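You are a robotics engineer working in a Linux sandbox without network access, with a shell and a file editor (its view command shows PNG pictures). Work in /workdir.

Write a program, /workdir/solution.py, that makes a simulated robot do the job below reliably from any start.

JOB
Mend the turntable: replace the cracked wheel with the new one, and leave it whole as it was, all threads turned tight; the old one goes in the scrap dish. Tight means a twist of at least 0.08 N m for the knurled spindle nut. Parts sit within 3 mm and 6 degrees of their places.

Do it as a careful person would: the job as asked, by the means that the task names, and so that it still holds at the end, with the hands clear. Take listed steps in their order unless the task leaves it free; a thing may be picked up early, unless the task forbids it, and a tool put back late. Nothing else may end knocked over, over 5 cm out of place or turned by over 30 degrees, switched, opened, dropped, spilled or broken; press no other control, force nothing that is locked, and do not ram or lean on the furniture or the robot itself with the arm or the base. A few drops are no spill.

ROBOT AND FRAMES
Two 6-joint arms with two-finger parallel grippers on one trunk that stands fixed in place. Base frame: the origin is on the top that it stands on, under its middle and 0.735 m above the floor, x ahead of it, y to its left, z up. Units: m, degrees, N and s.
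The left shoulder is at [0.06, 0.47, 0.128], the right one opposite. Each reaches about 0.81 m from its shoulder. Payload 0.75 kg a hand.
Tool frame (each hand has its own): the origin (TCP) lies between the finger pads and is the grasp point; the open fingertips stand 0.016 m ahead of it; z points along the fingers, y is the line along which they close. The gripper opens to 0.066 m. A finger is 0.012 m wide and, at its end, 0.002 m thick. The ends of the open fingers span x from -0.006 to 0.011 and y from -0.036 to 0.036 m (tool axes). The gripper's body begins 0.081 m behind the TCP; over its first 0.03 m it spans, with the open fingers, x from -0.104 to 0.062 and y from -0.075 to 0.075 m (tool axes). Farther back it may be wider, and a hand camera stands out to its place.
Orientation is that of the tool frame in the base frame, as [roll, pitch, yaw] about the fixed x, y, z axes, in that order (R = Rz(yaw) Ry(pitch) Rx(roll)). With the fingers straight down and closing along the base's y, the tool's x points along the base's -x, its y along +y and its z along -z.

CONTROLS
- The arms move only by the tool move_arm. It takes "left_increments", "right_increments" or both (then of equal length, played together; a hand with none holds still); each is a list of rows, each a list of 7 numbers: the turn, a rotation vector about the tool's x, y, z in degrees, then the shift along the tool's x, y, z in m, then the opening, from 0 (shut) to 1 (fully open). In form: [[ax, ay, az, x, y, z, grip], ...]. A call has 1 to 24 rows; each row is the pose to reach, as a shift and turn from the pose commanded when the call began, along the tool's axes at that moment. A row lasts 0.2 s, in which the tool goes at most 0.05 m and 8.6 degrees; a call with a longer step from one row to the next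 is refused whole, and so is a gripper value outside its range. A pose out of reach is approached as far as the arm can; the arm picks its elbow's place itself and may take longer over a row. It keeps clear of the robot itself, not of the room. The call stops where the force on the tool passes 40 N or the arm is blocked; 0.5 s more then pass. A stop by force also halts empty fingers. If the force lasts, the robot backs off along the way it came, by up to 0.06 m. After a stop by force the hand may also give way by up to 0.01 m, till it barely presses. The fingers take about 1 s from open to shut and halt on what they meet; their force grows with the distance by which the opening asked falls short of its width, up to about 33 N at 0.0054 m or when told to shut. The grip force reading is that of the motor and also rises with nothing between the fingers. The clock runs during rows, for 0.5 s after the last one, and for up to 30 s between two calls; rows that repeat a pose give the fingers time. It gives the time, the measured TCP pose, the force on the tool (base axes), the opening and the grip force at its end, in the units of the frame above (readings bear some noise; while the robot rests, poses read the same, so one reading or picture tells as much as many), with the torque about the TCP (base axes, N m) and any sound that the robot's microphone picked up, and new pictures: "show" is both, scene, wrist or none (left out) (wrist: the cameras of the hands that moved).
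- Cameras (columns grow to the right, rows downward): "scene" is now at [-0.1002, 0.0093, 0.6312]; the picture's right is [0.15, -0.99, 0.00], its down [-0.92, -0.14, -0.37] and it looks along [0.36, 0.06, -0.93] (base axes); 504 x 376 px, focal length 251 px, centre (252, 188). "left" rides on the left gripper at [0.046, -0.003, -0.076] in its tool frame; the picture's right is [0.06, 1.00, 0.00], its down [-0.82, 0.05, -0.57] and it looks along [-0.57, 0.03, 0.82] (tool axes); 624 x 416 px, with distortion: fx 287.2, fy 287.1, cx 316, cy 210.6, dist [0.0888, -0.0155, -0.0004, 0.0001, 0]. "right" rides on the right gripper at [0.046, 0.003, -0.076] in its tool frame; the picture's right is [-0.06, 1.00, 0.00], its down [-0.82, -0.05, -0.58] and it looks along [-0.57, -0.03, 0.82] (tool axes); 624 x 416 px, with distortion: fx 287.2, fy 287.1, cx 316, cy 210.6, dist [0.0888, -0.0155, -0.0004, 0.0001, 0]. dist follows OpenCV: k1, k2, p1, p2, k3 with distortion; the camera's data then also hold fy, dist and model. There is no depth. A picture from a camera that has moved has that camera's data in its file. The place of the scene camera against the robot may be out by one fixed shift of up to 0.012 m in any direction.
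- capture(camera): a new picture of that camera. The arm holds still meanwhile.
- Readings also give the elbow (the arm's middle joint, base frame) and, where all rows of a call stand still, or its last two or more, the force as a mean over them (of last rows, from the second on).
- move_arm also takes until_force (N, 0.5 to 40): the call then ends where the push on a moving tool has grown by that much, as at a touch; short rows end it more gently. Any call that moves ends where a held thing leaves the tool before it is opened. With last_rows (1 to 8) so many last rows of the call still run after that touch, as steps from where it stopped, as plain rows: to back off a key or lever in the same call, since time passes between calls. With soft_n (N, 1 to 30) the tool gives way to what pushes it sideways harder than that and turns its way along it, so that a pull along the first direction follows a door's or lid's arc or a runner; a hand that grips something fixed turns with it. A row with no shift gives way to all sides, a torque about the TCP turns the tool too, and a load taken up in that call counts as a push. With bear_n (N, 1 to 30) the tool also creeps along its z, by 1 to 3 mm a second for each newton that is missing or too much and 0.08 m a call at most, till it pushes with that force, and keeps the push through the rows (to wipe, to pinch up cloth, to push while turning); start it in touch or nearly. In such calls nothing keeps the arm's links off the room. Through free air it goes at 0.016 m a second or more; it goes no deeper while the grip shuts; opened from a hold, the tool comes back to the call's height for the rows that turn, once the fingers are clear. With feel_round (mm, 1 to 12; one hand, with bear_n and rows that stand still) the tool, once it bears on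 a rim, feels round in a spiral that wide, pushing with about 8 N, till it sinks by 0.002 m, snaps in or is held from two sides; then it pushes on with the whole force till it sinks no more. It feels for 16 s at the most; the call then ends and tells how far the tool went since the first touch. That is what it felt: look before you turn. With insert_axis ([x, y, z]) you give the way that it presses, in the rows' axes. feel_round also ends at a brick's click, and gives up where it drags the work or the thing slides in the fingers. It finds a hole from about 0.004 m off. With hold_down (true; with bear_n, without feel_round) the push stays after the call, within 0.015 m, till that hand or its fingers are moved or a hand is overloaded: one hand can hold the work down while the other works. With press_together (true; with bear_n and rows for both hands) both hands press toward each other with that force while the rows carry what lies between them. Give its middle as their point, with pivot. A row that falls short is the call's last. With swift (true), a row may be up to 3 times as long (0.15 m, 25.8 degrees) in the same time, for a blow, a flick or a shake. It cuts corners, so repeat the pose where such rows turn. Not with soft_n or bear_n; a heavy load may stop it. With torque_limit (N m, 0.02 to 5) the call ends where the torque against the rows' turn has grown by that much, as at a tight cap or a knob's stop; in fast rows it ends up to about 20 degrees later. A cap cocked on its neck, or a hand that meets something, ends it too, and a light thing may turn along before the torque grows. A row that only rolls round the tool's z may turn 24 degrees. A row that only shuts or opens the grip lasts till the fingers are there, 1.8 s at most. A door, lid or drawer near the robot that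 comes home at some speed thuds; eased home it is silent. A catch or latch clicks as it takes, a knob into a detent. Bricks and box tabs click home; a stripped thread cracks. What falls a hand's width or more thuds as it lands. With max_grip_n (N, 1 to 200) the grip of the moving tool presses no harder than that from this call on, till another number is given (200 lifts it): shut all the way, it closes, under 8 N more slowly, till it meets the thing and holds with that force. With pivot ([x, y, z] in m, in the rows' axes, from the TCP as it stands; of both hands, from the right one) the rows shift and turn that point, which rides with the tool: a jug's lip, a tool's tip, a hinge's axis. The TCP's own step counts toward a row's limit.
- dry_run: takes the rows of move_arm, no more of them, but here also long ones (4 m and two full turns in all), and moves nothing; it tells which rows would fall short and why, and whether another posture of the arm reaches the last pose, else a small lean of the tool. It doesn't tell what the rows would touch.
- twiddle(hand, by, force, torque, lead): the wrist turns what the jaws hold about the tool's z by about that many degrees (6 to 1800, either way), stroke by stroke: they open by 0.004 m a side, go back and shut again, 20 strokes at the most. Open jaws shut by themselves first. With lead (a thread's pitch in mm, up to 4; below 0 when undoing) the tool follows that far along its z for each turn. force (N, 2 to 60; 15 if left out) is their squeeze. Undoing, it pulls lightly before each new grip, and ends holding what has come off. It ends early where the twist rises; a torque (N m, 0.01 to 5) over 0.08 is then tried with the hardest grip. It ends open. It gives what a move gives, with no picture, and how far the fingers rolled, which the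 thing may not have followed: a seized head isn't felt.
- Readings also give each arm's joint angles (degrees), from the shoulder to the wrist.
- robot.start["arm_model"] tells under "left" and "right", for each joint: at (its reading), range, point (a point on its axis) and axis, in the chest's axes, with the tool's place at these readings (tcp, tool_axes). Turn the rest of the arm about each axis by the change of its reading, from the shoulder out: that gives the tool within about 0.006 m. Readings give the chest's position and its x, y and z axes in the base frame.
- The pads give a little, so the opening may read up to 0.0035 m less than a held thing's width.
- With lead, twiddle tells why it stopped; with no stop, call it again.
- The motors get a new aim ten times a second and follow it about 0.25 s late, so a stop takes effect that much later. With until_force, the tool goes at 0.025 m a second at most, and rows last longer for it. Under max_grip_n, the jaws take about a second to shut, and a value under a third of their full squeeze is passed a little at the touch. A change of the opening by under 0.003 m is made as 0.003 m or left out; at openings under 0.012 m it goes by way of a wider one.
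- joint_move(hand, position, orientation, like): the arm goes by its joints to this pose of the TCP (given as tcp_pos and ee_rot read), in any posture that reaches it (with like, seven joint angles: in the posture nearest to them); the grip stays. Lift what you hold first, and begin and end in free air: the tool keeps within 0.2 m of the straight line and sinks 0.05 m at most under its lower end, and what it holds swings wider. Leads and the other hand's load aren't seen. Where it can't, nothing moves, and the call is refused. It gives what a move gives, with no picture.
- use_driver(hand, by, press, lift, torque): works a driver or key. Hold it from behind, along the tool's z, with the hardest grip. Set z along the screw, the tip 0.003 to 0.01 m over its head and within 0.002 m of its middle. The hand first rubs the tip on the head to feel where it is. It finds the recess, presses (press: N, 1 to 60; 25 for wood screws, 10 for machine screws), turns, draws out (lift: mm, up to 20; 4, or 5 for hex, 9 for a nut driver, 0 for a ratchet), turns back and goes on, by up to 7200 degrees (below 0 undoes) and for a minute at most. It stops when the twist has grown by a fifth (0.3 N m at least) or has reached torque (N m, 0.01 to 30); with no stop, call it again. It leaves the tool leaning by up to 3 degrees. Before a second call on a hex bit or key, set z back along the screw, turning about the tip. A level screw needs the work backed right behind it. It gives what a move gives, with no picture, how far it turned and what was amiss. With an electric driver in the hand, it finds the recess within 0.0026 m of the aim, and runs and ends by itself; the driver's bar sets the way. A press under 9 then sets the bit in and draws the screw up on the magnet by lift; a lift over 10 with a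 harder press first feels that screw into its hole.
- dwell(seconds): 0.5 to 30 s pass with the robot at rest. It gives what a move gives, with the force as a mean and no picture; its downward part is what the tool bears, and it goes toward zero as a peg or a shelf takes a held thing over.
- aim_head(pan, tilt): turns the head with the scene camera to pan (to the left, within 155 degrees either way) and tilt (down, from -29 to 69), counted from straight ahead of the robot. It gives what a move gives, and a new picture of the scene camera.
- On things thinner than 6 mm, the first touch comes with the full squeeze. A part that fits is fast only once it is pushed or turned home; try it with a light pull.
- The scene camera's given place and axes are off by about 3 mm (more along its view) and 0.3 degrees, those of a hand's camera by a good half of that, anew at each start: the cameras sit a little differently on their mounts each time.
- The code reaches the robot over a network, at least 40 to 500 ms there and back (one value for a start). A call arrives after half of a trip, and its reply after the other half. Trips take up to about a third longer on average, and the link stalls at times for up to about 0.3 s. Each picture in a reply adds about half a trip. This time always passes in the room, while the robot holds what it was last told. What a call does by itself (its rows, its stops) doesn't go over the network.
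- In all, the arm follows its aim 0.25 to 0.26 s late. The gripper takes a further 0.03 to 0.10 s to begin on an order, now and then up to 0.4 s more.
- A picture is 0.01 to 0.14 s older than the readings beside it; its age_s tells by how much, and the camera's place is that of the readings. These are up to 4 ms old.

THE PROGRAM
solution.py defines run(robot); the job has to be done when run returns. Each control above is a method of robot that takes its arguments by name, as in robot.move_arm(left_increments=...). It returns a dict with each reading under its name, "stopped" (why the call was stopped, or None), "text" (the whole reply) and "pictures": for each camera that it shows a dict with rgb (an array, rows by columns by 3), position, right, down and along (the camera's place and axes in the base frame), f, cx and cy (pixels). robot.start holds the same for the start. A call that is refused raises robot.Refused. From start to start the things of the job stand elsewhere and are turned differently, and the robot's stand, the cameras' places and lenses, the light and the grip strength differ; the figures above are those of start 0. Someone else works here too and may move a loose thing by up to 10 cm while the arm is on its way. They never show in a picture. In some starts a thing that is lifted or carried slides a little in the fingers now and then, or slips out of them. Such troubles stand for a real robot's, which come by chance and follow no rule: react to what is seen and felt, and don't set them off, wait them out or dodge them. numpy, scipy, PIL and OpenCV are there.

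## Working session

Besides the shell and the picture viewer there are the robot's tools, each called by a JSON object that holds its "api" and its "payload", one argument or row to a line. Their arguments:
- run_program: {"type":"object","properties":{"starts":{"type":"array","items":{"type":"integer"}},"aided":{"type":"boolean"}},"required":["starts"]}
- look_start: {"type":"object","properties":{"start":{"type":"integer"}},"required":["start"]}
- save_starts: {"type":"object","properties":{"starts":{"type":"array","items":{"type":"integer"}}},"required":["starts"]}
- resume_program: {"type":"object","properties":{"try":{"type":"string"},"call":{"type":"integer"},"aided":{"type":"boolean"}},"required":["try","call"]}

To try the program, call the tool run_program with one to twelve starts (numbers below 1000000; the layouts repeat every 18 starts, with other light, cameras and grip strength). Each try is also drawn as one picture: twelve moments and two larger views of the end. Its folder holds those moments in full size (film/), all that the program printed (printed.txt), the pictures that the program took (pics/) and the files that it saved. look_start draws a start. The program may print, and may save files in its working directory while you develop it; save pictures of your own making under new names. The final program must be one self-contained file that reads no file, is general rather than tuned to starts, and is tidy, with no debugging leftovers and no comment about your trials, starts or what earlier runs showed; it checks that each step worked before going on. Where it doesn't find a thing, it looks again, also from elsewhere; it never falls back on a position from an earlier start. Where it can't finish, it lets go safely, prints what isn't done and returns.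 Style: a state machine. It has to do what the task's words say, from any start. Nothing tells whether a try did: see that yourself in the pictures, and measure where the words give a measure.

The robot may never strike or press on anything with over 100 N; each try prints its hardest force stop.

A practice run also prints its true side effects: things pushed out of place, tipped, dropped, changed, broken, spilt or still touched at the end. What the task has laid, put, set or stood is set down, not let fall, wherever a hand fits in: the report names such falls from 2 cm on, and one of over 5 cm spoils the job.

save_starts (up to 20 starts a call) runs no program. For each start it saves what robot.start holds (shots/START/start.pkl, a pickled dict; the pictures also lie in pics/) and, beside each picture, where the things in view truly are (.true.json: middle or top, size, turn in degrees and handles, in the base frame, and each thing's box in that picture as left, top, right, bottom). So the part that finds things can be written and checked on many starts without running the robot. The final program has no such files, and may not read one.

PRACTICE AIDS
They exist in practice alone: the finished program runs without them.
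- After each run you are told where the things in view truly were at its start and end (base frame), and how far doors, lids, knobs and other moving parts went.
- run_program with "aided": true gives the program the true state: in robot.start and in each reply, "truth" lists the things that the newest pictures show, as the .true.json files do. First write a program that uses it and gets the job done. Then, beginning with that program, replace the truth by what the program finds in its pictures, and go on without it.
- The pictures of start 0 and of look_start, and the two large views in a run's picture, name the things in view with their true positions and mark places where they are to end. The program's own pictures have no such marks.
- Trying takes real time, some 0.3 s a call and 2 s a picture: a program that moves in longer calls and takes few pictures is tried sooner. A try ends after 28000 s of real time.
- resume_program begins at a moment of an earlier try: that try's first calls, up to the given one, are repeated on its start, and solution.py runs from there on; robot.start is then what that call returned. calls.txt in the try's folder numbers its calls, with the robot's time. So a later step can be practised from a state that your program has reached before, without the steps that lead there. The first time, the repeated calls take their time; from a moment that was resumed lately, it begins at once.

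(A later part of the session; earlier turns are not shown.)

```bash
cd /workdir; for s in 104 110 111 114; do echo "--- $s"; awk '/== tighten_nut/{f=1} /== fit_weight/{f=0} f' runs/037_start$s/log.txt | sed -E 's/ +#[0-9]+ v[0-9]+ r.*//; s/ +rise ([0-9.-]+).*/R\1/; s/TROUBLE #.*/\n/; s/spot spindle nut.*//' | tr -s ' \n' ' ' | fold -w 230; echo; done
```

```text
--- 104
== tighten_nut 665s stash 405 R5.92 R5.04 R4.17 R3.48 R2.62 R1.68 [-148 -0.05] [-34 0.08] [-58 -0.03] [57 0.07] [32 -0.05] [147 0.02] R1.10 [-149 -0.10] [-34 0.20] [-59 -0.05] [-34 -0.18 STOP] [-60 -0.01] [-3 0.50] [-28 -0.03]#474
 818s TROUBLE r p [ 178.24 -131.45 121.18] yaw 19.7 z [-1.14 -0.75] w 0.0 F [-0.4 -1. -0.5] Tz -0.03 == tighten_nut 826s stash 480 R0.25 [-150 -0.08] [-108 -0.18 STOP] [-134 -0.08] [-76 0.32] [-102 -0.16]#494 857s TROUBLE r p [ 19
7.48 -132.29 119.99] yaw 102.1 z [ 0.82 -0.64] w 0.0 F [0.3 1.4 1. ] Tz -0.03 == tighten_nut 865s stash 500 R0.40 [-150 0.00] [-114 -0.13 STOP] [-139 -0.09] [-115 -0.27 STOP] R0.35 
--- 110
== tighten_nut 530s stash 310 R5.65 R4.77 R3.72 R2.87 R2.17 [-149 -0.08] [-34 0.02] [-59 0.01] [56 -0.02] [31 -0.01] [146 0.07] R1.63 [-149 -0.05] [-34 0.03] [-59 -0.02] [56 -0.02] [31 -0.02] [146 0.08] R1.04 [-149 -0.05] [-34 0.0
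4] [-59 -0.03] [7 -0.20 STOP] [-19 -0.07] [39 0.34] [13 -0.04] [126 0.08] R1.04 #381 702s TROUBLE r p [198.6 -81.49 120.24] yaw -49.1 z [ 0.9 -0.16] w 0.0 F [-1.4 -5.1 -2. ] Tz -0.04 == tighten_nut 710s stash 387 R0.64 [-149 -0.12
] [-113 -0.21 STOP] [-138 -0.08] [-110 -0.21 STOP] R0.82 
--- 111
== tighten_nut 547s stash 330 R5.59 R4.86 R3.88 R3.03 R2.15 [-149 -0.09] [-35 0.04] [-60 -0.04] [55 0.11] [30 -0.10] [145 0.02] R1.45 [-149 -0.09] [-34 0.06] [-59 -0.01] [55 0.02] [30 -0.04] [145 0.06] R0.66 [-149 -0.08] [-34 0.00
] [-59 -0.03] [-1 -0.20 STOP] [-27 -0.08] [32 0.22] [6 -0.06] [118 0.37] [93 -0.27]#391 714s TROUBLE r p [ 219.5 -114.73 120.35] yaw -22.0 z [ 1.8 -0.14] w 0.0 F [-1.4 -2.8 -1.1] Tz -0.02 == tighten_nut 722s stash 397 R0.69 [-149 
-0.11] [-129 -0.23 STOP] [-154 -0.13] [-111 -0.20 STOP] R0.75 
--- 114
== tighten_nut 579s stash 366 R7.47 R5.26 R4.76 R4.00 R2.92 R2.07 [-149 -0.02] [-34 0.06] [-58 0.00] [57 0.05] [32 -0.03] [148 0.07] R1.44 [-149 -0.02] [-35 0.04] [-59 -0.03] [56 -0.04] [31 -0.02] [146 0.13] R0.20 [-151 -0.01] [-3
7 0.34] [-62 -0.07] [-40 -0.17 STOP] [-65 -0.19] [-8 0.50] [-34 -0.01]#442 739s TROUBLE r p [ 171.87 -245.25 119.75] yaw 87.1 z [ 0.24 -2.18] w 0.0 F [-1.3 -3.5 1.5] Tz -0.01 == tighten_nut 747s stash 448 R1.03 [-151 -0.09] [-59 -
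0.20 STOP] [-84 -0.24]#461 770s TROUBLE r p [ 179.72 -241.72 120.83] yaw 116.9 z [ 1.48 -1.47] w 0.0 F [2. 0. 1.4] Tz 0.0 == tighten_nut 778s stash 467 R1.60 [-150 0.03] [-37 0.29] [-61 -0.13] [-46 -0.25 STOP] [-72 -0.18] [-14 0.2
1] [-39 -0.12]#489 815s TROUBLE r p [ 171.41 -244.52 121.09] yaw 87.8 z [-0.17 -2.1 ] w 0.0 F [-0.3 -2.4 1.6] Tz -0.09 == tighten_nut 822s stash 495 R1.30 [-150 -0.13] [-37 0.37] [-61 -0.18] [-38 -0.15 STOP] [-64 -0.13] [-6 0.40]#
509 850s TROUBLE r p [ 169.06 -236.64 118.68] yaw 76.6 z [ 0.34 -1.06] w 14.3 F [-1.3 -4.8 0.5] Tz 0.13 == tighten_nut 858s stash 515 R1.34 [-150 -0.04] [-42 -0.17 STOP] [-67 -0.07] [-9 0.20] [-34 -0.19] [3 -0.16 STOP] [-22 -0.17]
#530 892s TROUBLE r p [ 162.9 -232.57 119.97] yaw 26.8 z [-0.79 -1.33] w 0.0 F [-1.6 -3.2 -2.5] Tz 0.0 GIVE UP 
```

```bash
cd /workdir && ls && wc -l src/*.py && cat src/c_arm.py
```

```text
__pycache__
ba0.pkl
build.py
devlib.py
dv.py
e1.py
e10.py
e11.py
e2.py
e3.py
e4.py
e5.py
e6.py
e7.py
e8.py
e9.py
ed.py
fit0.py
kin.py
lib0.py
mont.py
mount.pkl
pics
runs
shots
solution.py
src
src_old1
src_old2
start0
t1.py
t10.py
t11.py
t12.py
t13.py
t14.py
t15.py
t16.py
t17.py
t18.py
t2.py
t3.py
t4.py
t5.py
t6.py
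t7.py
t8.py
t9.py
tracing.py
v
vis0.py
  108 src/a_core.py
  256 src/b_vision.py
  210 src/c_arm.py
   59 src/d_parts.py
  164 src/e_job.py
  308 src/f_handling.py
  217 src/g_states.py
 1322 total
# ---------------------------------------------------------------- moving

FULL_OPENING = 66.0


class Trouble(Exception):
    """A step did not work out."""


class Arm:
    """One arm, steered by the best estimate of where its tool truly is.

    Its joints stick: each trails its aim by one angle when it moves up and by another when it moves down.
    These lags are learnt on the way and added to the aims."""

    def __init__(self, robot, name):
        self.robot, self.name, self.side = robot, name, 1 if name == "left" else -1
        self.offsets = np.zeros(6)
        self.local = np.zeros(6)
        self.trim = np.zeros(6)
        self.opening = FULL_OPENING
        self.snapped = False
        self.read(robot.start)
        self.aim = self.joints.copy()
        self.load = None
        self.mount, self.mount_share = None, -1.0
        self.learn_mount(robot.start["pictures"][name])

    def read(self, reply):
        axes = Rotation.from_euler("xyz", reply[self.name + "_ee_rot"], degrees=True).as_matrix()
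        self.reading = frame(1000 * np.array(reply[self.name + "_tcp_pos"]), axes)
        self.joints = inverse(self.side, self.reading, np.delete(reply[self.name + "_joint angles"], 2))
        self.width = 1000 * reply[self.name + "_grip_width"]
        self.force = np.array(reply[self.name + "_ft_force"])
        self.torque = np.array(reply[self.name + "_torque"])
        self.snapped = self.snapped or "snap" in reply.get("text", "")

    @property
    def pose(self):
        return nudge(forward(self.side, self.joints + self.offsets)[0], self.local)

    def joints_for(self, pose, near):
        return inverse(self.side, nudge(pose, -self.local), near + self.offsets) - self.offsets

    def posture(self, pose):
        """Rough joint angles of the working posture (elbow up, fingers down) at a pose."""
        bearing = np.degrees(np.arctan2(470 - self.side * pose[1, 3], pose[0, 3] - 60))
        return np.array([bearing, 0, 80, 0, 100, (bearing + self.side * yaw_of(pose) + 180) % 360 - 180])

    def reaches(self, pose):
        joints = self.joints_for(pose, self.posture(pose))
        miss = gap(forward(self.side, joints + self.offsets)[0], pose)
        return within_range(joints) and joints[2] > 36 and length(miss) < 8

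    def learn_mount(self, picture):
        mount, share = fit_mount(picture, self.reading, self.width)
        if share > self.mount_share:
            self.mount, self.mount_share = mount, share

    def view(self):
        picture = self.robot.capture(camera=self.name)["pictures"][self.name]
        if self.mount_share < 0.9 and self.width > FULL_OPENING - 1:
            self.learn_mount(picture)
        return View(picture, self.pose, self.mount, self.width, self.load and (self.load.shape, self.load.held))

    def swing(self, pose):
        """Go to a pose by the joints, which also tells exactly what the arm is aiming at."""
        aim = self.joints_for(pose, self.posture(pose))
        goal = forward(self.side, aim)[0]
        self.read(self.robot.joint_move(
            hand=self.name, position=(goal[:3, 3] / 1000).tolist(), like=np.insert(aim, 2, 0).tolist(),
            orientation=Rotation.from_matrix(goal[:3, :3]).as_euler("xyz", degrees=True).tolist()))
        self.aim, self.trim = aim, np.zeros(6)

    def play(self, aims, **options):
        """Run through joint aims, easing off first if the arm is pressing; true if a torque limit ended it."""
        jump = (forward(self.side, aims[0])[0] - forward(self.side, self.aim)[0])[:3, 3]
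        aims = [*np.linspace(self.aim, aims[0], 2 + int(length(jump) / 20))[1:-1], *aims]
        for first in range(0, len(aims), 24):
            part = aims[first:first + 24]
            origin = invert(forward(self.side, self.aim)[0])
            steps = [origin @ forward(self.side, aim)[0] for aim in part]
            rows = [[*turn_vector(step[:3, :3]), *step[:3, 3] / 1000, self.opening / FULL_OPENING] for step in steps]
            reply = self.robot.move_arm(**{self.name + "_increments": np.round(rows, 6).tolist()}, **options)
            self.read(reply)
            self.aim = part[-1]
            if reply["stopped"]:
                self.aim, self.trim = self.joints.copy(), np.zeros(6)
                if "torque" in reply["stopped"]:
                    return True
                raise Trouble(f"the {self.name} arm was {reply['stopped']}")
            if "out of reach" in reply["text"]:
                self.aim = self.joints - self.lag(self.joints, 0)
                raise Trouble(f"the {self.name} arm cannot go that way")
        return False

    def lag(self, joints, ways):
        """How far the joints trail their aims after moving up (1) or down (-1); 0 is the middle of the slack."""
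        x, y = forward(self.side, joints)[0][:2, 3]
        reach = np.hypot(x - 60, y - 470 * self.side) / 500 - 0.75
        middle = np.array([0, 1.05 + 1.5 * reach, 0.38, 0, 0, 0])
        slack = np.array([0.16, 1.0 + 0.9 * reach, 0.51, 0.1, 0.28, 0.22])
        return middle + self.trim - ways * slack

    def aims_along(self, path):
        """Aims for a path of joint angles, and the way each joint last moves on it."""
        aims, before, ways = [], self.joints, np.zeros(6)
        for joints in path:
            moving = np.abs(joints - before) > 0.04
            ways = np.where(moving, np.sign(joints - before), ways)
            before = np.where(moving, joints, before)
            aims.append(joints - self.lag(joints, ways))
        return aims, ways

    def learn_lag(self, ways, travel):
        lag = self.joints - self.aim
        slack = self.lag(self.joints, np.ones(6)), self.lag(self.joints, -np.ones(6))
        surprise = lag - np.where(ways * travel > 0.05, self.lag(self.joints, ways), lag.clip(*slack))
        self.trim += surprise * np.clip(np.abs(surprise), 0.2, 0.7)

    def move(self, *goals, step=25.0, free=True):
        """Go straight through the poses, easing in and out.  Not free: the tool may meet something."""
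        poses, path = [self.pose, *goals], [self.joints]
        for start, end in zip(poses, poses[1:]):
            change = gap(start, end)
            count = int(np.ceil(1.4 * max(length(change[:3]) / step, length(change[3:]) / 6.5, 0.1)))
            for share in np.arange(1, count + 1) / count:
                eased = share - 0.4 * np.sin(2 * np.pi * share) / (2 * np.pi)
                path.append(self.joints_for(nudge(start, eased * change), path[-1]))
        if not all(within_range(joints) for joints in path[1:]):
            raise Trouble(f"the way is out of the {self.name} arm's reach")
        aims, ways = self.aims_along(path[1:])
        self.play(aims)
        if free:
            if length(gap(self.pose, goals[-1])[:3]) > 15:
                raise Trouble(f"the {self.name} arm fell short")
            self.learn_lag(ways, self.joints - path[0])

    def settle(self, goal, within, height=1.0):
        """Go to the pose and correct until the readings agree with it."""
        far = 0
        for _ in range(10):
            miss = gap(self.pose, goal)
            if length(miss[:2]) < within and abs(miss[2]) < height and length(miss[3:]) < 0.8:
                return
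            far = far + 1 if length(miss[:3]) > 3.5 else 0
            if far > 3:
                raise Trouble(f"something is in the way of the {self.name} hand")
            self.move(goal)

    def grip(self, opening):
        """Set the fingers while the joints rest in the middle of their slack."""
        self.opening = min(opening, FULL_OPENING)
        self.play([self.joints - self.lag(self.joints, 0)])

    def roll(self, angle, rise=0.0, step=20.0, **options):
        """Turn the wrist clockwise as seen from above, while the tool rises; true if a torque limit ended it."""
        count = int(abs(angle) / step + 0.99) or 1
        change = self.joints_for(shifted(self.pose, z=rise), self.joints) - self.joints
        change[5] -= self.side * angle
        first = self.joints - self.lag(self.joints, np.sign(change) * (np.abs(change) > 0.04))
        return self.play([first + change * k / count for k in range(count + 1)], **options)

    def back_off(self, distance):
        self.move(self.pose @ frame([0, 0, -distance]), step=10, free=False)


class Survey:
    """Joint offsets of both arms and the turntable's place, refined with every picture (a Kalman filter)."""

    LOCAL = spread(0.8, 0.8, 0.8, 0.25, 0.25, 0.25)

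    def __init__(self, arms):
        self.slots = {arm.name: slice(6 * k, 6 * k + 6) for k, arm in enumerate(arms)}
        self.arms, self.calibrated = arms, set()
        self.deck = None
        self.doubt = spread(*[2.0] * 12, *[1e-3] * 6)

    def place_deck(self, pose, sigma, yaw_sigma):
        self.deck = pose
        self.doubt = block_diag(self.doubt[:12, :12], spread(sigma, sigma, 0.05, 0.01, 0.01, yaw_sigma))

    def deck_touched(self):
        self.doubt[12:, 12:] += spread(1, 1, 0, 0, 0, 0.5)

    def fit(self, arm, view, shape, moved=None):
        """Fit the turntable in a hand's picture, perhaps far from where it was thought to be; None if that fails."""
        doubt, start, reaches = self.doubt.copy(), None, (8, 4, 2)
        seen = np.zeros((12, 18))
        seen[:6, self.slots[arm.name]] = forward(arm.side, arm.joints + arm.offsets)[1]
        seen[6:, 12:] = np.eye(6)
        if moved is not None:
            start, reaches = np.r_[np.zeros(6), moved], (24, 16, 10, 5, 2)
            if arm.name in self.calibrated:
                doubt[12:, 12:] += spread(50, 50, 0, 0, 0, 10)
        prior = seen @ doubt @ seen.T + block_diag(self.LOCAL, FIXED)
        change, covariance, share = view.fit(shape, self.deck, prior, reaches, start)
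        if share < 0.6:
            return None
        gain = doubt @ seen.T @ invert(prior)
        step = gain @ change
        self.doubt = doubt - gain @ (prior - covariance) @ gain.T + spread(*[0.03] * 12, *[0] * 6)
        for each in self.arms:
            each.offsets = each.offsets + step[self.slots[each.name]]
        self.deck = nudge(self.deck, step[12:])
        self.calibrated.add(arm.name)
        view.tool = nudge(view.tool, change[:6])
        arm.local = gap(forward(arm.side, arm.joints + arm.offsets)[0], view.tool)
        return share
```

```bash
cd /workdir && cat src/f_handling.py
```

```text
# ---------------------------------------------------------------- handling

class Worker(Bench):
    """Going about, taking parts and setting them down."""

    def travel(self, arm, goal):
        """Up, across and down to the goal, round the head's pole and no higher than the things on the way call for."""
        wound = arm.posture(goal)[5] - arm.joints[5]
        if abs(wound) > 130:
            arm.roll(-arm.side * (wound - np.clip(wound, -60, 60)))
        start, hang, radius = arm.pose, TIP, 60
        if length((goal - start)[:2, 3]) < 12:
            return arm.move(goal)
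        if arm.load:
            hang, radius = max(TIP, arm.load.held[2, 3]), max(60, arm.load.radius + 15)
        way = np.linspace(start[:3, 3], goal[:3, 3], 31)
        crosses = (np.abs(carry(invert(self.on_deck(35, 0, 0)), way)[:, :2]) < [140 + radius, 105 + radius]).all(1)
        top = (134 if self.weight.seated else 118 if self.nut.seated else 108) if crosses.any() else 40
        level = top + 12 + hang
        first, last = (shifted(pose, z=max(level - pose[2, 3], 0)) for pose in (start, goal))
        corners = [first] if first[2, 3] > start[2, 3] + 2 else []
        room = np.linalg.norm(way[:, :2], axis=1)
        if room.min() < min(140, room[0] - 10, room[-1] - 10):
            nearest = room.argmin()
            passing = nudge(first, gap(first, last) * nearest / 30)
            corners.append(shifted(passing, *way[nearest, :2] * (150 / max(room[nearest], 1) - 1)))
        corners += [last] if last[2, 3] > goal[2, 3] + 2 else []
        arm.move(*corners, goal, step=15 if arm.load else 25)

    def park(self, arm):
        self.travel(arm, pointing_down([290, 330 * arm.side, 190], -90 * arm.side))

    def facing(self, arm):
        """The yaw at which the hand looks along the turntable, away from its own shoulder."""
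        return yaw_of(self.survey.deck) % 180 - (180 if arm is self.left else 0)

    def lean_for(self, arm, place, yaw, least=0):
        """How far the hand has to lean to work at a place; None if it does not reach."""
        above = [*place[:2, 3], max(place[2, 3] + 50, 145)]
        return next((lean for lean in range(least, 45, 5) if arm.reaches(pointing_down(above, yaw, lean))), None)

    def grasp(self, part, place, yaw, lean=0):
        """The tool's pose that pinches the part standing at a place."""
        ahead = 0.5 if part is self.nut else 2.5
        pinch = place[:3, 3] + [0, 0, part.pinch + 5 * np.sin(np.radians(lean))]
        return pointing_down(pinch, yaw, lean) @ frame([-ahead, 0, -TIP])

    def clear_grasp(self, arm, part, place, least=0):
        """A grasp of the part at a place that keeps the hand clear of what stands there."""
        if part.seated:
            return self.grasp(part, place, self.facing(arm) + (75 if part is self.clip else 0))
        grasps = []
        for spin in (0, 20, -20, 40, -40, 60, -60, 90, -90):
            lean = self.lean_for(arm, place, self.facing(arm) + spin, least)
            if lean is not None:
                pose = self.grasp(part, place, self.facing(arm) + spin, lean)
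                room = self.clearance(pose, min(part.width + ROOM, FULL_OPENING), part)
                grasps.append((min(room, 4) - abs(spin) / 60, pose))
        if not grasps:
            raise Trouble(f"the {part.name} is out of the {arm.name} arm's reach")
        return max(grasps, key=lambda grasp: grasp[0])[1]

    def holding_at(self, arm, place, yaw):
        """The tool's pose that brings its load upright to a place."""
        held = invert(arm.load.held)
        return upright(place[:3, 3], yaw - yaw_of(held)) @ held

    def lookouts(self, arm, centre):
        """Poses from which the hand's camera sees the place and its surroundings, from several sides."""
        for spin in (0, 50, -50, 100, -100):
            for lean in (-20, -5, 10):
                pose = pointing_down([0, 0, 0], self.facing(arm) + spin, lean)
                camera = pose @ arm.mount
                sight = camera[:3, 2] - (0.45 if arm.load else 0.15) * camera[:3, 1]
                pose[:3, 3] = centre + sight * (280 - centre[2]) / sight[2] - camera[:3, 3]
                if pose[0, 3] > -30 and self.clearance(pose, FULL_OPENING) > 25 and arm.reaches(pose):
                    yield pose
                    break

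    def likely_places(self, arm, part):
        """Where the part was last, then whatever looks like it round there."""
        last = self.place_of(part)
        if not part.lost:
            yield last
        for lookout in self.lookouts(arm, last[:3, 3]):
            self.travel(arm, lookout)
            view = self.look(arm)
            part.seated = self.on_its_pin(view, part)
            if part.seated:
                yield self.place_of(part)
            part.seated, part.lost, part.pose = False, True, last
            yield from self.sightings(view, part, last[:3, 3])

    def on_its_pin(self, view, part):
        covered = self.platter.seated and part in (self.clip, self.old, self.new)
        return not covered and self.spot(view, part, self.on_deck(*part.seat), 4, seated=True) is not None

    def locate(self, arm, part, lean=0):
        """Hover over the part with open fingers; return the pose that grasps it."""
        for place in self.likely_places(arm, part):
            for _ in range(4):
                hover = shifted(self.clear_grasp(arm, part, place, lean), z=part.height - part.pinch + 14)
                self.travel(arm, hover)
                view = self.look(arm)
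                guess = self.place_of(part) if part.seated else place
                found = self.spot(view, part, guess, 6 if part.seated else 30, part.seated)
                if found is None:
                    break
                part.pose, part.lost = found, False
                if length((found - place)[:2, 3]) < 6:
                    return shifted(hover, *(found - place)[:3, 3] - [0, 0, part.height - part.pinch + 14])
                place = found
        raise Trouble(f"the {part.name} is not to be found")

    def locate_dish(self, arm):
        for attempt in range(6):
            guess = self.dish
            lookouts = list(self.lookouts(arm, guess[:3, 3]))
            if attempt % 3 == 2 or not lookouts:
                self.park(arm)
                dish, score = self.find_dish(self.scene_view(), guess, 200)
            else:
                self.travel(arm, lookouts[attempt // 3 % len(lookouts)])
                dish, score = self.find_dish(self.look(arm), guess, 130)
            if score > 0.4:
                self.dish = dish
            if score > 0.6:
                return
        raise Trouble("the scrap dish is not to be found")

    def close_on(self, arm, part, place):
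        arm.grip(0)
        if abs(arm.width - part.width) > 3:
            raise Trouble(f"the fingers closed to {arm.width:.0f} mm on the {part.name}")
        arm.load, part.held = part, invert(arm.pose) @ place
        part.held[1, 3] = 0

    def pick(self, arm, part, lean=0):
        if arm.load is part:
            return
        goal = self.locate(arm, part, lean)
        arm.grip(part.width + ROOM)
        arm.move(goal, step=12)
        arm.settle(goal, within=0.9)
        self.close_on(arm, part, part.pose)
        self.lift(arm, part)

    def lift(self, arm, part):
        """Draw the gripped part straight up, off its pin if it is on one."""
        start = arm.pose
        if part.seated:
            self.survey.deck_touched()
        for pull in np.arange(4, 21, 1.5):
            arm.move(shifted(start, z=pull), free=False)
            if arm.pose[2, 3] > start[2, 3] + max(1.5, pull - 3.5):
                break
        else:
            raise Trouble(f"the {part.name} does not come off")
        arm.move(shifted(start, z=(part.entry if part.seated else 4) + 8), step=8)
        part.seated = False
        self.see_load(arm, self.look(arm))

    def lower(self, arm, goal):
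        """Lower the tool in small steps until its load rests on something; return how far above the goal."""
        free = arm.force[2]
        for depth in np.arange(0, 9, 1.5):
            arm.move(shifted(goal, z=-depth), free=False)
            if arm.pose[2, 3] > goal[2, 3] - depth + 1.3 or arm.force[2] > free + 12:
                break
        return arm.pose[2, 3] - goal[2, 3]

    def let_go(self, arm):
        part, arm.load = arm.load, None
        part.pose = upright((arm.pose @ part.held)[:3, 3])
        arm.grip(part.width + 10)
        arm.move(shifted(arm.pose, z=part.height - part.pinch + 14))
        arm.grip(FULL_OPENING)

    def put(self, arm, place):
        """Set the load down on a level surface and see that it stands there."""
        part = arm.load
        yaw = yaw_of(self.clear_grasp(arm, part, place))
        self.travel(arm, shifted(self.holding_at(arm, place, yaw), z=14))
        with suppress(Trouble):
            self.see_load(arm, self.look(arm))
        goal = self.holding_at(arm, place, yaw)
        arm.move(shifted(goal, z=3), step=8)
        self.lower(arm, goal)
        self.let_go(arm)
        found = self.spot(self.look(arm), part, place, 15)
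        if found is None:
            raise Trouble(f"the {part.name} is not where it was set down")
        part.pose = found

    def slide_on(self, arm, depth, yaw):
        """Bring the load over its pin and start it on by that depth; return the tool's pose with the part home."""
        part = arm.load
        for attempt in range(10):
            if attempt % 2 == 0:
                self.see_load(arm, self.look(arm))
            side = 0.45 * np.sqrt(max(attempt - 1, 0)) * np.array([np.cos(2.4 * attempt), np.sin(2.4 * attempt)])
            home = shifted(self.holding_at(arm, self.on_deck(*part.seat), yaw), *side)
            arm.settle(shifted(home, z=part.entry + 4), within=0.6, height=2)
            self.survey.deck_touched()
            arm.move(shifted(home, z=part.entry - depth), step=2.5, free=False)
            if arm.pose[2, 3] < home[2, 3] + part.entry - depth + 2:
                return shifted(home, *(arm.pose - home)[:2, 3])
            arm.move(shifted(home, z=part.entry + 5))
        raise Trouble(f"the {part.name} does not go on")

    def bring_over_seat(self, part):
        arm = self.right
        self.pick(arm, part)
        self.travel(arm, shifted(self.holding_at(arm, self.on_deck(*part.seat), self.facing(arm)), z=part.entry + 8))

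    def check_seated(self, part):
        view = self.look(self.right)
        seat = self.on_deck(*part.seat)
        found = self.spot(view, part, seat, 4, seated=True)
        if found is None or length((found - seat)[:3, 3]) > 2.5:
            part.seated = False
            raise Trouble(f"the {part.name} is not home")

    def mount(self, part):
        """Put a part that slides freely on its pin."""
        arm = self.right
        self.bring_over_seat(part)
        home = self.slide_on(arm, 5, self.facing(arm))
        arm.move(shifted(home, z=2), step=4, free=False)
        if self.lower(arm, home) > 3:
            raise Trouble(f"the {part.name} does not go down")
        self.let_go(arm)
        part.seated = True
        self.check_seated(part)

    def grip_nut(self, wrist):
        """Swing the open fingers back to a wrist angle and take the nut on the wrist's axis."""
        arm = self.right
        arm.grip(self.nut.width + 12)
        arm.roll(wrist - arm.joints[5])
        arm.settle(self.grasp(self.nut, self.on_deck(*self.nut.seat), yaw_of(arm.pose)), within=0.7, height=1.2)
        arm.grip(0)
        if abs(arm.width - self.nut.width) > 3:
            raise Trouble("the fingers missed the nut")
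        self.survey.deck_touched()

    def nut_is_free(self):
        """Try the gripped nut with a light pull; if it comes along, it becomes the load."""
        arm, nut = self.right, self.nut
        before = self.nut_rise(self.look(arm))
        start = arm.pose
        if before < THREAD + 2.5:
            arm.move(shifted(start, z=3.5), free=False)
            if self.nut_rise(self.look(arm)) < before + 1.6:
                arm.move(start, free=False)
                return False
        nut.held = invert(arm.pose) @ self.on_deck(*nut.seat)
        arm.load, nut.seated, nut.seat[2] = nut, False, HUB
        arm.move(shifted(arm.pose, z=8))
        return True

    def turn_till_tight(self):
        """One slow stroke; true if the twist reaches TIGHT twice at the same angle.

        The wrist feels a twist only against free running, so each advance starts with a small turn back."""
        arm, last_stop = self.right, None
        while arm.joints[5] < STROKE / 2 - RUN_IN:
            arm.roll(-RUN_IN, step=8)
            angle = min(115 if last_stop is None else 2 * RUN_IN + 10, STROKE / 2 + 15 - arm.joints[5])
            if not arm.roll(angle, rise=-PITCH * angle / 360, step=5, torque_limit=TIGHT):
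                last_stop = None
            elif last_stop is not None and abs(arm.joints[5] - last_stop) < 18:
                return True
            else:
                last_stop = arm.joints[5]
        return False

    def hold_plinth(self):
        """Lean the left hand's shut fingers on the plinth, which is lighter than the clip is tight."""
        arm = self.left
        touch = pointing_down(self.on_deck(*HOLD)[:3, 3], self.facing(arm), 45) @ frame([-3, 0, -TIP])
        self.travel(arm, shifted(touch @ frame([0, 0, -60]), z=12))
        self.look(arm)
        arm.grip(0)
        arm.move(shifted(touch, z=12), step=12)
        self.survey.deck_touched()
        for depth in range(4, 45, 4):
            arm.move(shifted(touch, y=0.15 * depth, z=-depth), step=5, free=False)
            if arm.force[2] > 21:
                return
        raise Trouble("the left hand finds no hold on the plinth")

    def recover(self):
        """After a trouble: note what has slipped out, let go of what is still fixed, and draw the hands back."""
        reply = self.robot.dwell(seconds=1)
        for arm in (self.right, self.left):
            arm.read(reply)
            part = arm.load
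            if part and (part.seated or abs(arm.width - part.width) > 4):
                part.pose, part.lost, arm.load = upright([*arm.pose[:2, 3], 20]), not part.seated, None
            if not arm.load:
                arm.grip(arm.width + 10 if arm.width > 4 and not arm.opening else arm.width)
            if arm.pose[2, 3] < 150:
                arm.back_off(min(170 - arm.pose[2, 3], 50))
            if not arm.load:
                arm.grip(FULL_OPENING)
```

```bash
cd /workdir && cat src/g_states.py src/d_parts.py
```

```text
# ---------------------------------------------------------------- the job

class Job(Worker):
    """The states.  Each returns the name of the next one and may be entered again after a trouble."""

    def spare_place(self, part):
        if part in (self.old, self.new, self.clip):
            return self.on_deck(*((-50, 0, PLATE) if part is self.clip else RELAY))
        return upright([-5, -195, 0] if part is self.nut else [0, -280, 0] if part is self.weight else [265, -470, 0])

    def take_off(self, part):
        self.pick(self.right, part)
        self.put(self.right, self.spare_place(part))

    def survey_table(self):
        for arm in (self.left, self.right):
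            arm.swing(pointing_down([290, 330 * arm.side, 250], -90 * arm.side))
        for pan, tilt in ((0, 68), (20, 64), (-20, 64), (0, 55)):
            self.robot.aim_head(pan=pan, tilt=tilt)
            view = self.scene_view()
            if self.find_deck(view):
                self.dish, dish_score = self.find_dish(view, upright([150, 100, 4]), 400)
                self.new.pose, wheel_score = view.scan(self.new.shape, upright([200, 150, 12]), 300, 3)
                if dish_score > 0.6 and wheel_score > 0.5:
                    return "calibrate_hands"
        raise Trouble("the turntable, the scrap dish or the new wheel is not in view")

    def calibrate_hands(self):
        for arm, views in ((self.left, ((200, 0, 220, 0), (160, 0, 190, 25))),
                           (self.right, ((-30, 0, 230, 0), (0, 20, 200, -45), (0, 0, 200, 45)))):
            for u, v, z, spin in views:
                yaw = self.facing(arm) + spin
                lean = self.lean_for(arm, self.on_deck(u, v, z - 50), yaw)
                if lean is not None:
                    self.travel(arm, pointing_down(self.on_deck(u, v, z)[:3, 3], yaw, lean))
                    self.look(arm)
            if arm is self.left:
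                self.park(arm)
            if arm.name not in self.survey.calibrated:
                raise Trouble(f"the {arm.name} hand does not see the turntable")
        return "remove_weight"

    def remove_weight(self):
        self.take_off(self.weight)
        return "undo_nut"

    def undo_nut(self):
        arm, nut = self.right, self.nut
        if nut.seated:
            arm.move(self.locate(arm, nut), step=12)
        for stroke in range(14):
            if not nut.seated:
                return "remove_nut"
            self.grip_nut(STROKE / 2)
            if stroke == 0 and self.undone > THREAD - 0.5 and self.nut_is_free():
                continue
            arm.roll(-STROKE, rise=PITCH * STROKE / 360)
            self.undone += STROKE / 360 * PITCH
            nut.seat[2] += STROKE / 360 * PITCH
            if self.undone > THREAD - 0.5:
                self.nut_is_free()
            else:
                self.nut_rise(self.look(arm))
        raise Trouble("the nut does not come undone")

    def remove_nut(self):
        self.take_off(self.nut)
        return "remove_platter"

    def remove_platter(self):
        self.take_off(self.platter)
        return "remove_clip"

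    def remove_clip(self):
        right, left, clip = self.right, self.left, self.clip
        if not right.load:
            self.locate(right, clip)
        if clip.seated:
            self.hold_plinth()
            self.pick(right, clip)
            left.move(shifted(left.pose, z=8), step=5, free=False)
            left.back_off(60)
            left.grip(FULL_OPENING)
        self.park(left)
        self.take_off(clip)
        return "remove_old_wheel"

    def remove_old_wheel(self):
        self.take_off(self.old)
        self.park(self.right)
        return "scrap_old_wheel"

    def scrap_old_wheel(self):
        arm = self.left
        self.pick(arm, self.old)
        self.locate_dish(arm)
        yaw = yaw_of(self.clear_grasp(arm, self.old, self.dish))
        self.travel(arm, shifted(self.holding_at(arm, self.dish, yaw), z=30))
        if not self.dish_is_there(self.look(arm)):
            raise Trouble("the scrap dish is no longer there")
        self.put(arm, self.dish)
        return "fetch_new_wheel"

    def fetch_new_wheel(self):
        arm, relay = self.left, self.spare_place(self.new)
        self.pick(arm, self.new, self.lean_for(arm, relay, self.facing(arm)) or 0)
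        self.put(arm, relay)
        self.park(arm)
        return "fit_new_wheel"

    def fit_new_wheel(self):
        self.mount(self.new)
        return "fit_clip"

    def fit_clip(self):
        arm, clip = self.right, self.clip
        self.bring_over_seat(clip)
        arm.snapped = False
        home = self.slide_on(arm, 4.5, self.facing(arm))
        for depth in (1.5, 4.5):
            if not arm.snapped:
                arm.move(shifted(home, z=-depth), step=1.5, free=False)
        self.let_go(arm)
        clip.seated = True
        return "press_clip"

    def press_clip(self):
        arm, clip = self.right, self.clip
        if not arm.snapped:
            self.locate(arm, clip)
            top = self.grasp(clip, shifted(self.place_of(clip), z=clip.height - clip.pinch), yaw_of(arm.pose))
            arm.grip(6)
            arm.settle(shifted(top, z=7), within=0.9, height=2)
            self.survey.deck_touched()
            for depth in (4, 7, 10, 13):
                if not arm.snapped and arm.force[2] < 33:
                    arm.move(shifted(top, z=-depth), step=2, free=False)
            arm.move(shifted(top, z=14))
            arm.grip(FULL_OPENING)
        self.check_seated(clip)
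        if not arm.snapped:
            raise Trouble("the clip has not snapped home")
        return "fit_platter"

    def fit_platter(self):
        self.mount(self.platter)
        return "start_nut"

    def start_nut(self):
        arm, nut = self.right, self.nut
        self.bring_over_seat(nut)
        for _ in range(4):
            arm.roll(-STROKE / 2 - arm.joints[5])
            self.slide_on(arm, 1.2, yaw_of(arm.pose))
            arm.roll(STROKE, rise=-PITCH * STROKE / 360 - 1)
            arm.load, nut.seated, nut.seat[2] = None, True, HUB + THREAD - PITCH * STROKE / 360
            if not self.nut_is_free():
                return "tighten_nut"
        raise Trouble("the nut does not catch on its thread")

    def tighten_nut(self):
        """Quick strokes at first, and slow ones near the hub."""
        arm, nut = self.right, self.nut
        if arm.opening:
            arm.move(self.locate(arm, nut), step=12)
        for _ in range(12):
            rise = self.nut_rise(self.look(arm))
            if rise > 2.2:
                self.grip_nut(-STROKE / 2)
                arm.roll(STROKE, rise=-PITCH * STROKE / 360)
                continue
            self.grip_nut(RUN_IN - STROKE / 2)
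            if self.turn_till_tight() and self.nut_rise(self.look(arm)) < 1.8:
                arm.load, nut.held = nut, invert(arm.pose) @ self.on_deck(*nut.seat)
                self.let_go(arm)
                return "fit_weight"
        raise Trouble("the nut does not come tight")

    def fit_weight(self):
        self.mount(self.weight)
        return "clear_hands"

    def clear_hands(self):
        self.park(self.right)
        return None

    def set_loads_aside(self):
        for arm in (self.right, self.left):
            if arm.load:
                self.put(arm, self.spare_place(arm.load))

    def give_up(self):
        for step in (self.recover, self.set_loads_aside, self.recover):
            with suppress(Trouble, self.robot.Refused):
                step()


def run(robot):
    job = Job(robot)
    state, troubles = "survey_table", 0
    while state:
        try:
            if troubles:
                job.recover()
            if troubles in (2, 4):
                job.set_loads_aside()
            state, troubles = getattr(job, state)(), 0
        except (Trouble, robot.Refused) as trouble:
            print(f"{state}: {trouble}")
            troubles += 1
            if troubles > 6:
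                job.give_up()
                print(f"Not done: {state.replace('_', ' ')} and the steps after it.")
                return
    print("Done: the new wheel is in, the nut is tight and the cracked wheel lies in the scrap dish.")
# ---------------------------------------------------------------- the things

PLATE = 52.0
PIN = (37.2, -46.8)
MOTOR = (10.55, -46.8)
RELAY = (76, 7, PLATE)
HOLD = (143, -45, PLATE)
HUB = 100.4
MAT = 27.4
TIP = 15.8
ROOM = 18.0
PITCH = 1.0
THREAD = 6.0
STROKE = 300.0
RUN_IN = 25.0
TIGHT = 0.13


class Part:
    """A round part.  Its frame lies in the middle of its foot, and its seat is given in the turntable's frame.

    It is pinched at the given height, where it is width wide; entry is how far above its seat it meets its pin."""

    def __init__(self, name, radius, height, width, pinch, seat, entry, shape):
        self.name, self.radius, self.height, self.width, self.pinch = name, radius, height, width, pinch
        self.seat, self.entry, self.shape = np.array(seat, float), entry, shape
        self.seated, self.lost = True, False
        self.pose = self.held = None


def plate_shape(count=50):
    """The turntable's frame lies on the table under the spindle, with x toward the tone arm."""
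    return Shape().rectangle(-99, 169, -99, 99, PLATE, 1, count=count)


def drive_shape():
    return (Shape().barrel(10.9, PLATE, 53.6, -1, centre=MOTOR).solid(3, 54, 69, MOTOR)
            .barrel(13, PLATE, 76.2, -1, ANY).solid(4, 76, 106))


def wheel(name, brass):
    shape = Shape().barrel(22.1, 0, 9, 1, ANY, 60).ring(14.1, 9, 1, ANY).ring(14.1, 9, 1 if brass else -1, YELLOW)
    return Part(name, 22, 9, 43.5, 2.0, (*PIN, 59.1), 17, shape)


def make_parts():
    weight = (Shape().ring(26, 16.5, 1, ANY, 60).ring(14.7, 33.2, 1, ANY, 16)
              .solid(24, 0, 16).solid(13.5, 16, 33))
    nut = (Shape().ring(10.9, 12, 1, ANY).ring(10.9, 0, 1, ANY, 30, half=1).ring(10.9, 12, 1, YELLOW, 30)
           .ring(3.2, 12, -1, count=20).solid(9.4, 0, 12))
    platter = (Shape().ring(84, MAT, -1, count=100).ring(19, 40, 1)
               .solid(88, 0, 26).solid(17.5, 26, 40))
    clip = Shape().barrel(8.1, 0, 10, 1, ANY, 30).barrel(8.1, 0, 10, 1, YELLOW, 30)
    return (Part("record weight", 26, 34, 29.5, 19.5, (0, 0, HUB), 12, weight),
            Part("spindle nut", 11, 12, 21, 2.5, (0, 0, HUB), THREAD, nut),
            Part("platter", 88, 40, 37, 29.5, (0, 0, 60.4), 26, platter),
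            Part("axle clip", 8, 10, 15.5, 2.0, (*PIN, 68.3), 7.7, clip),
            wheel("cracked wheel", False), wheel("new wheel", True))
```

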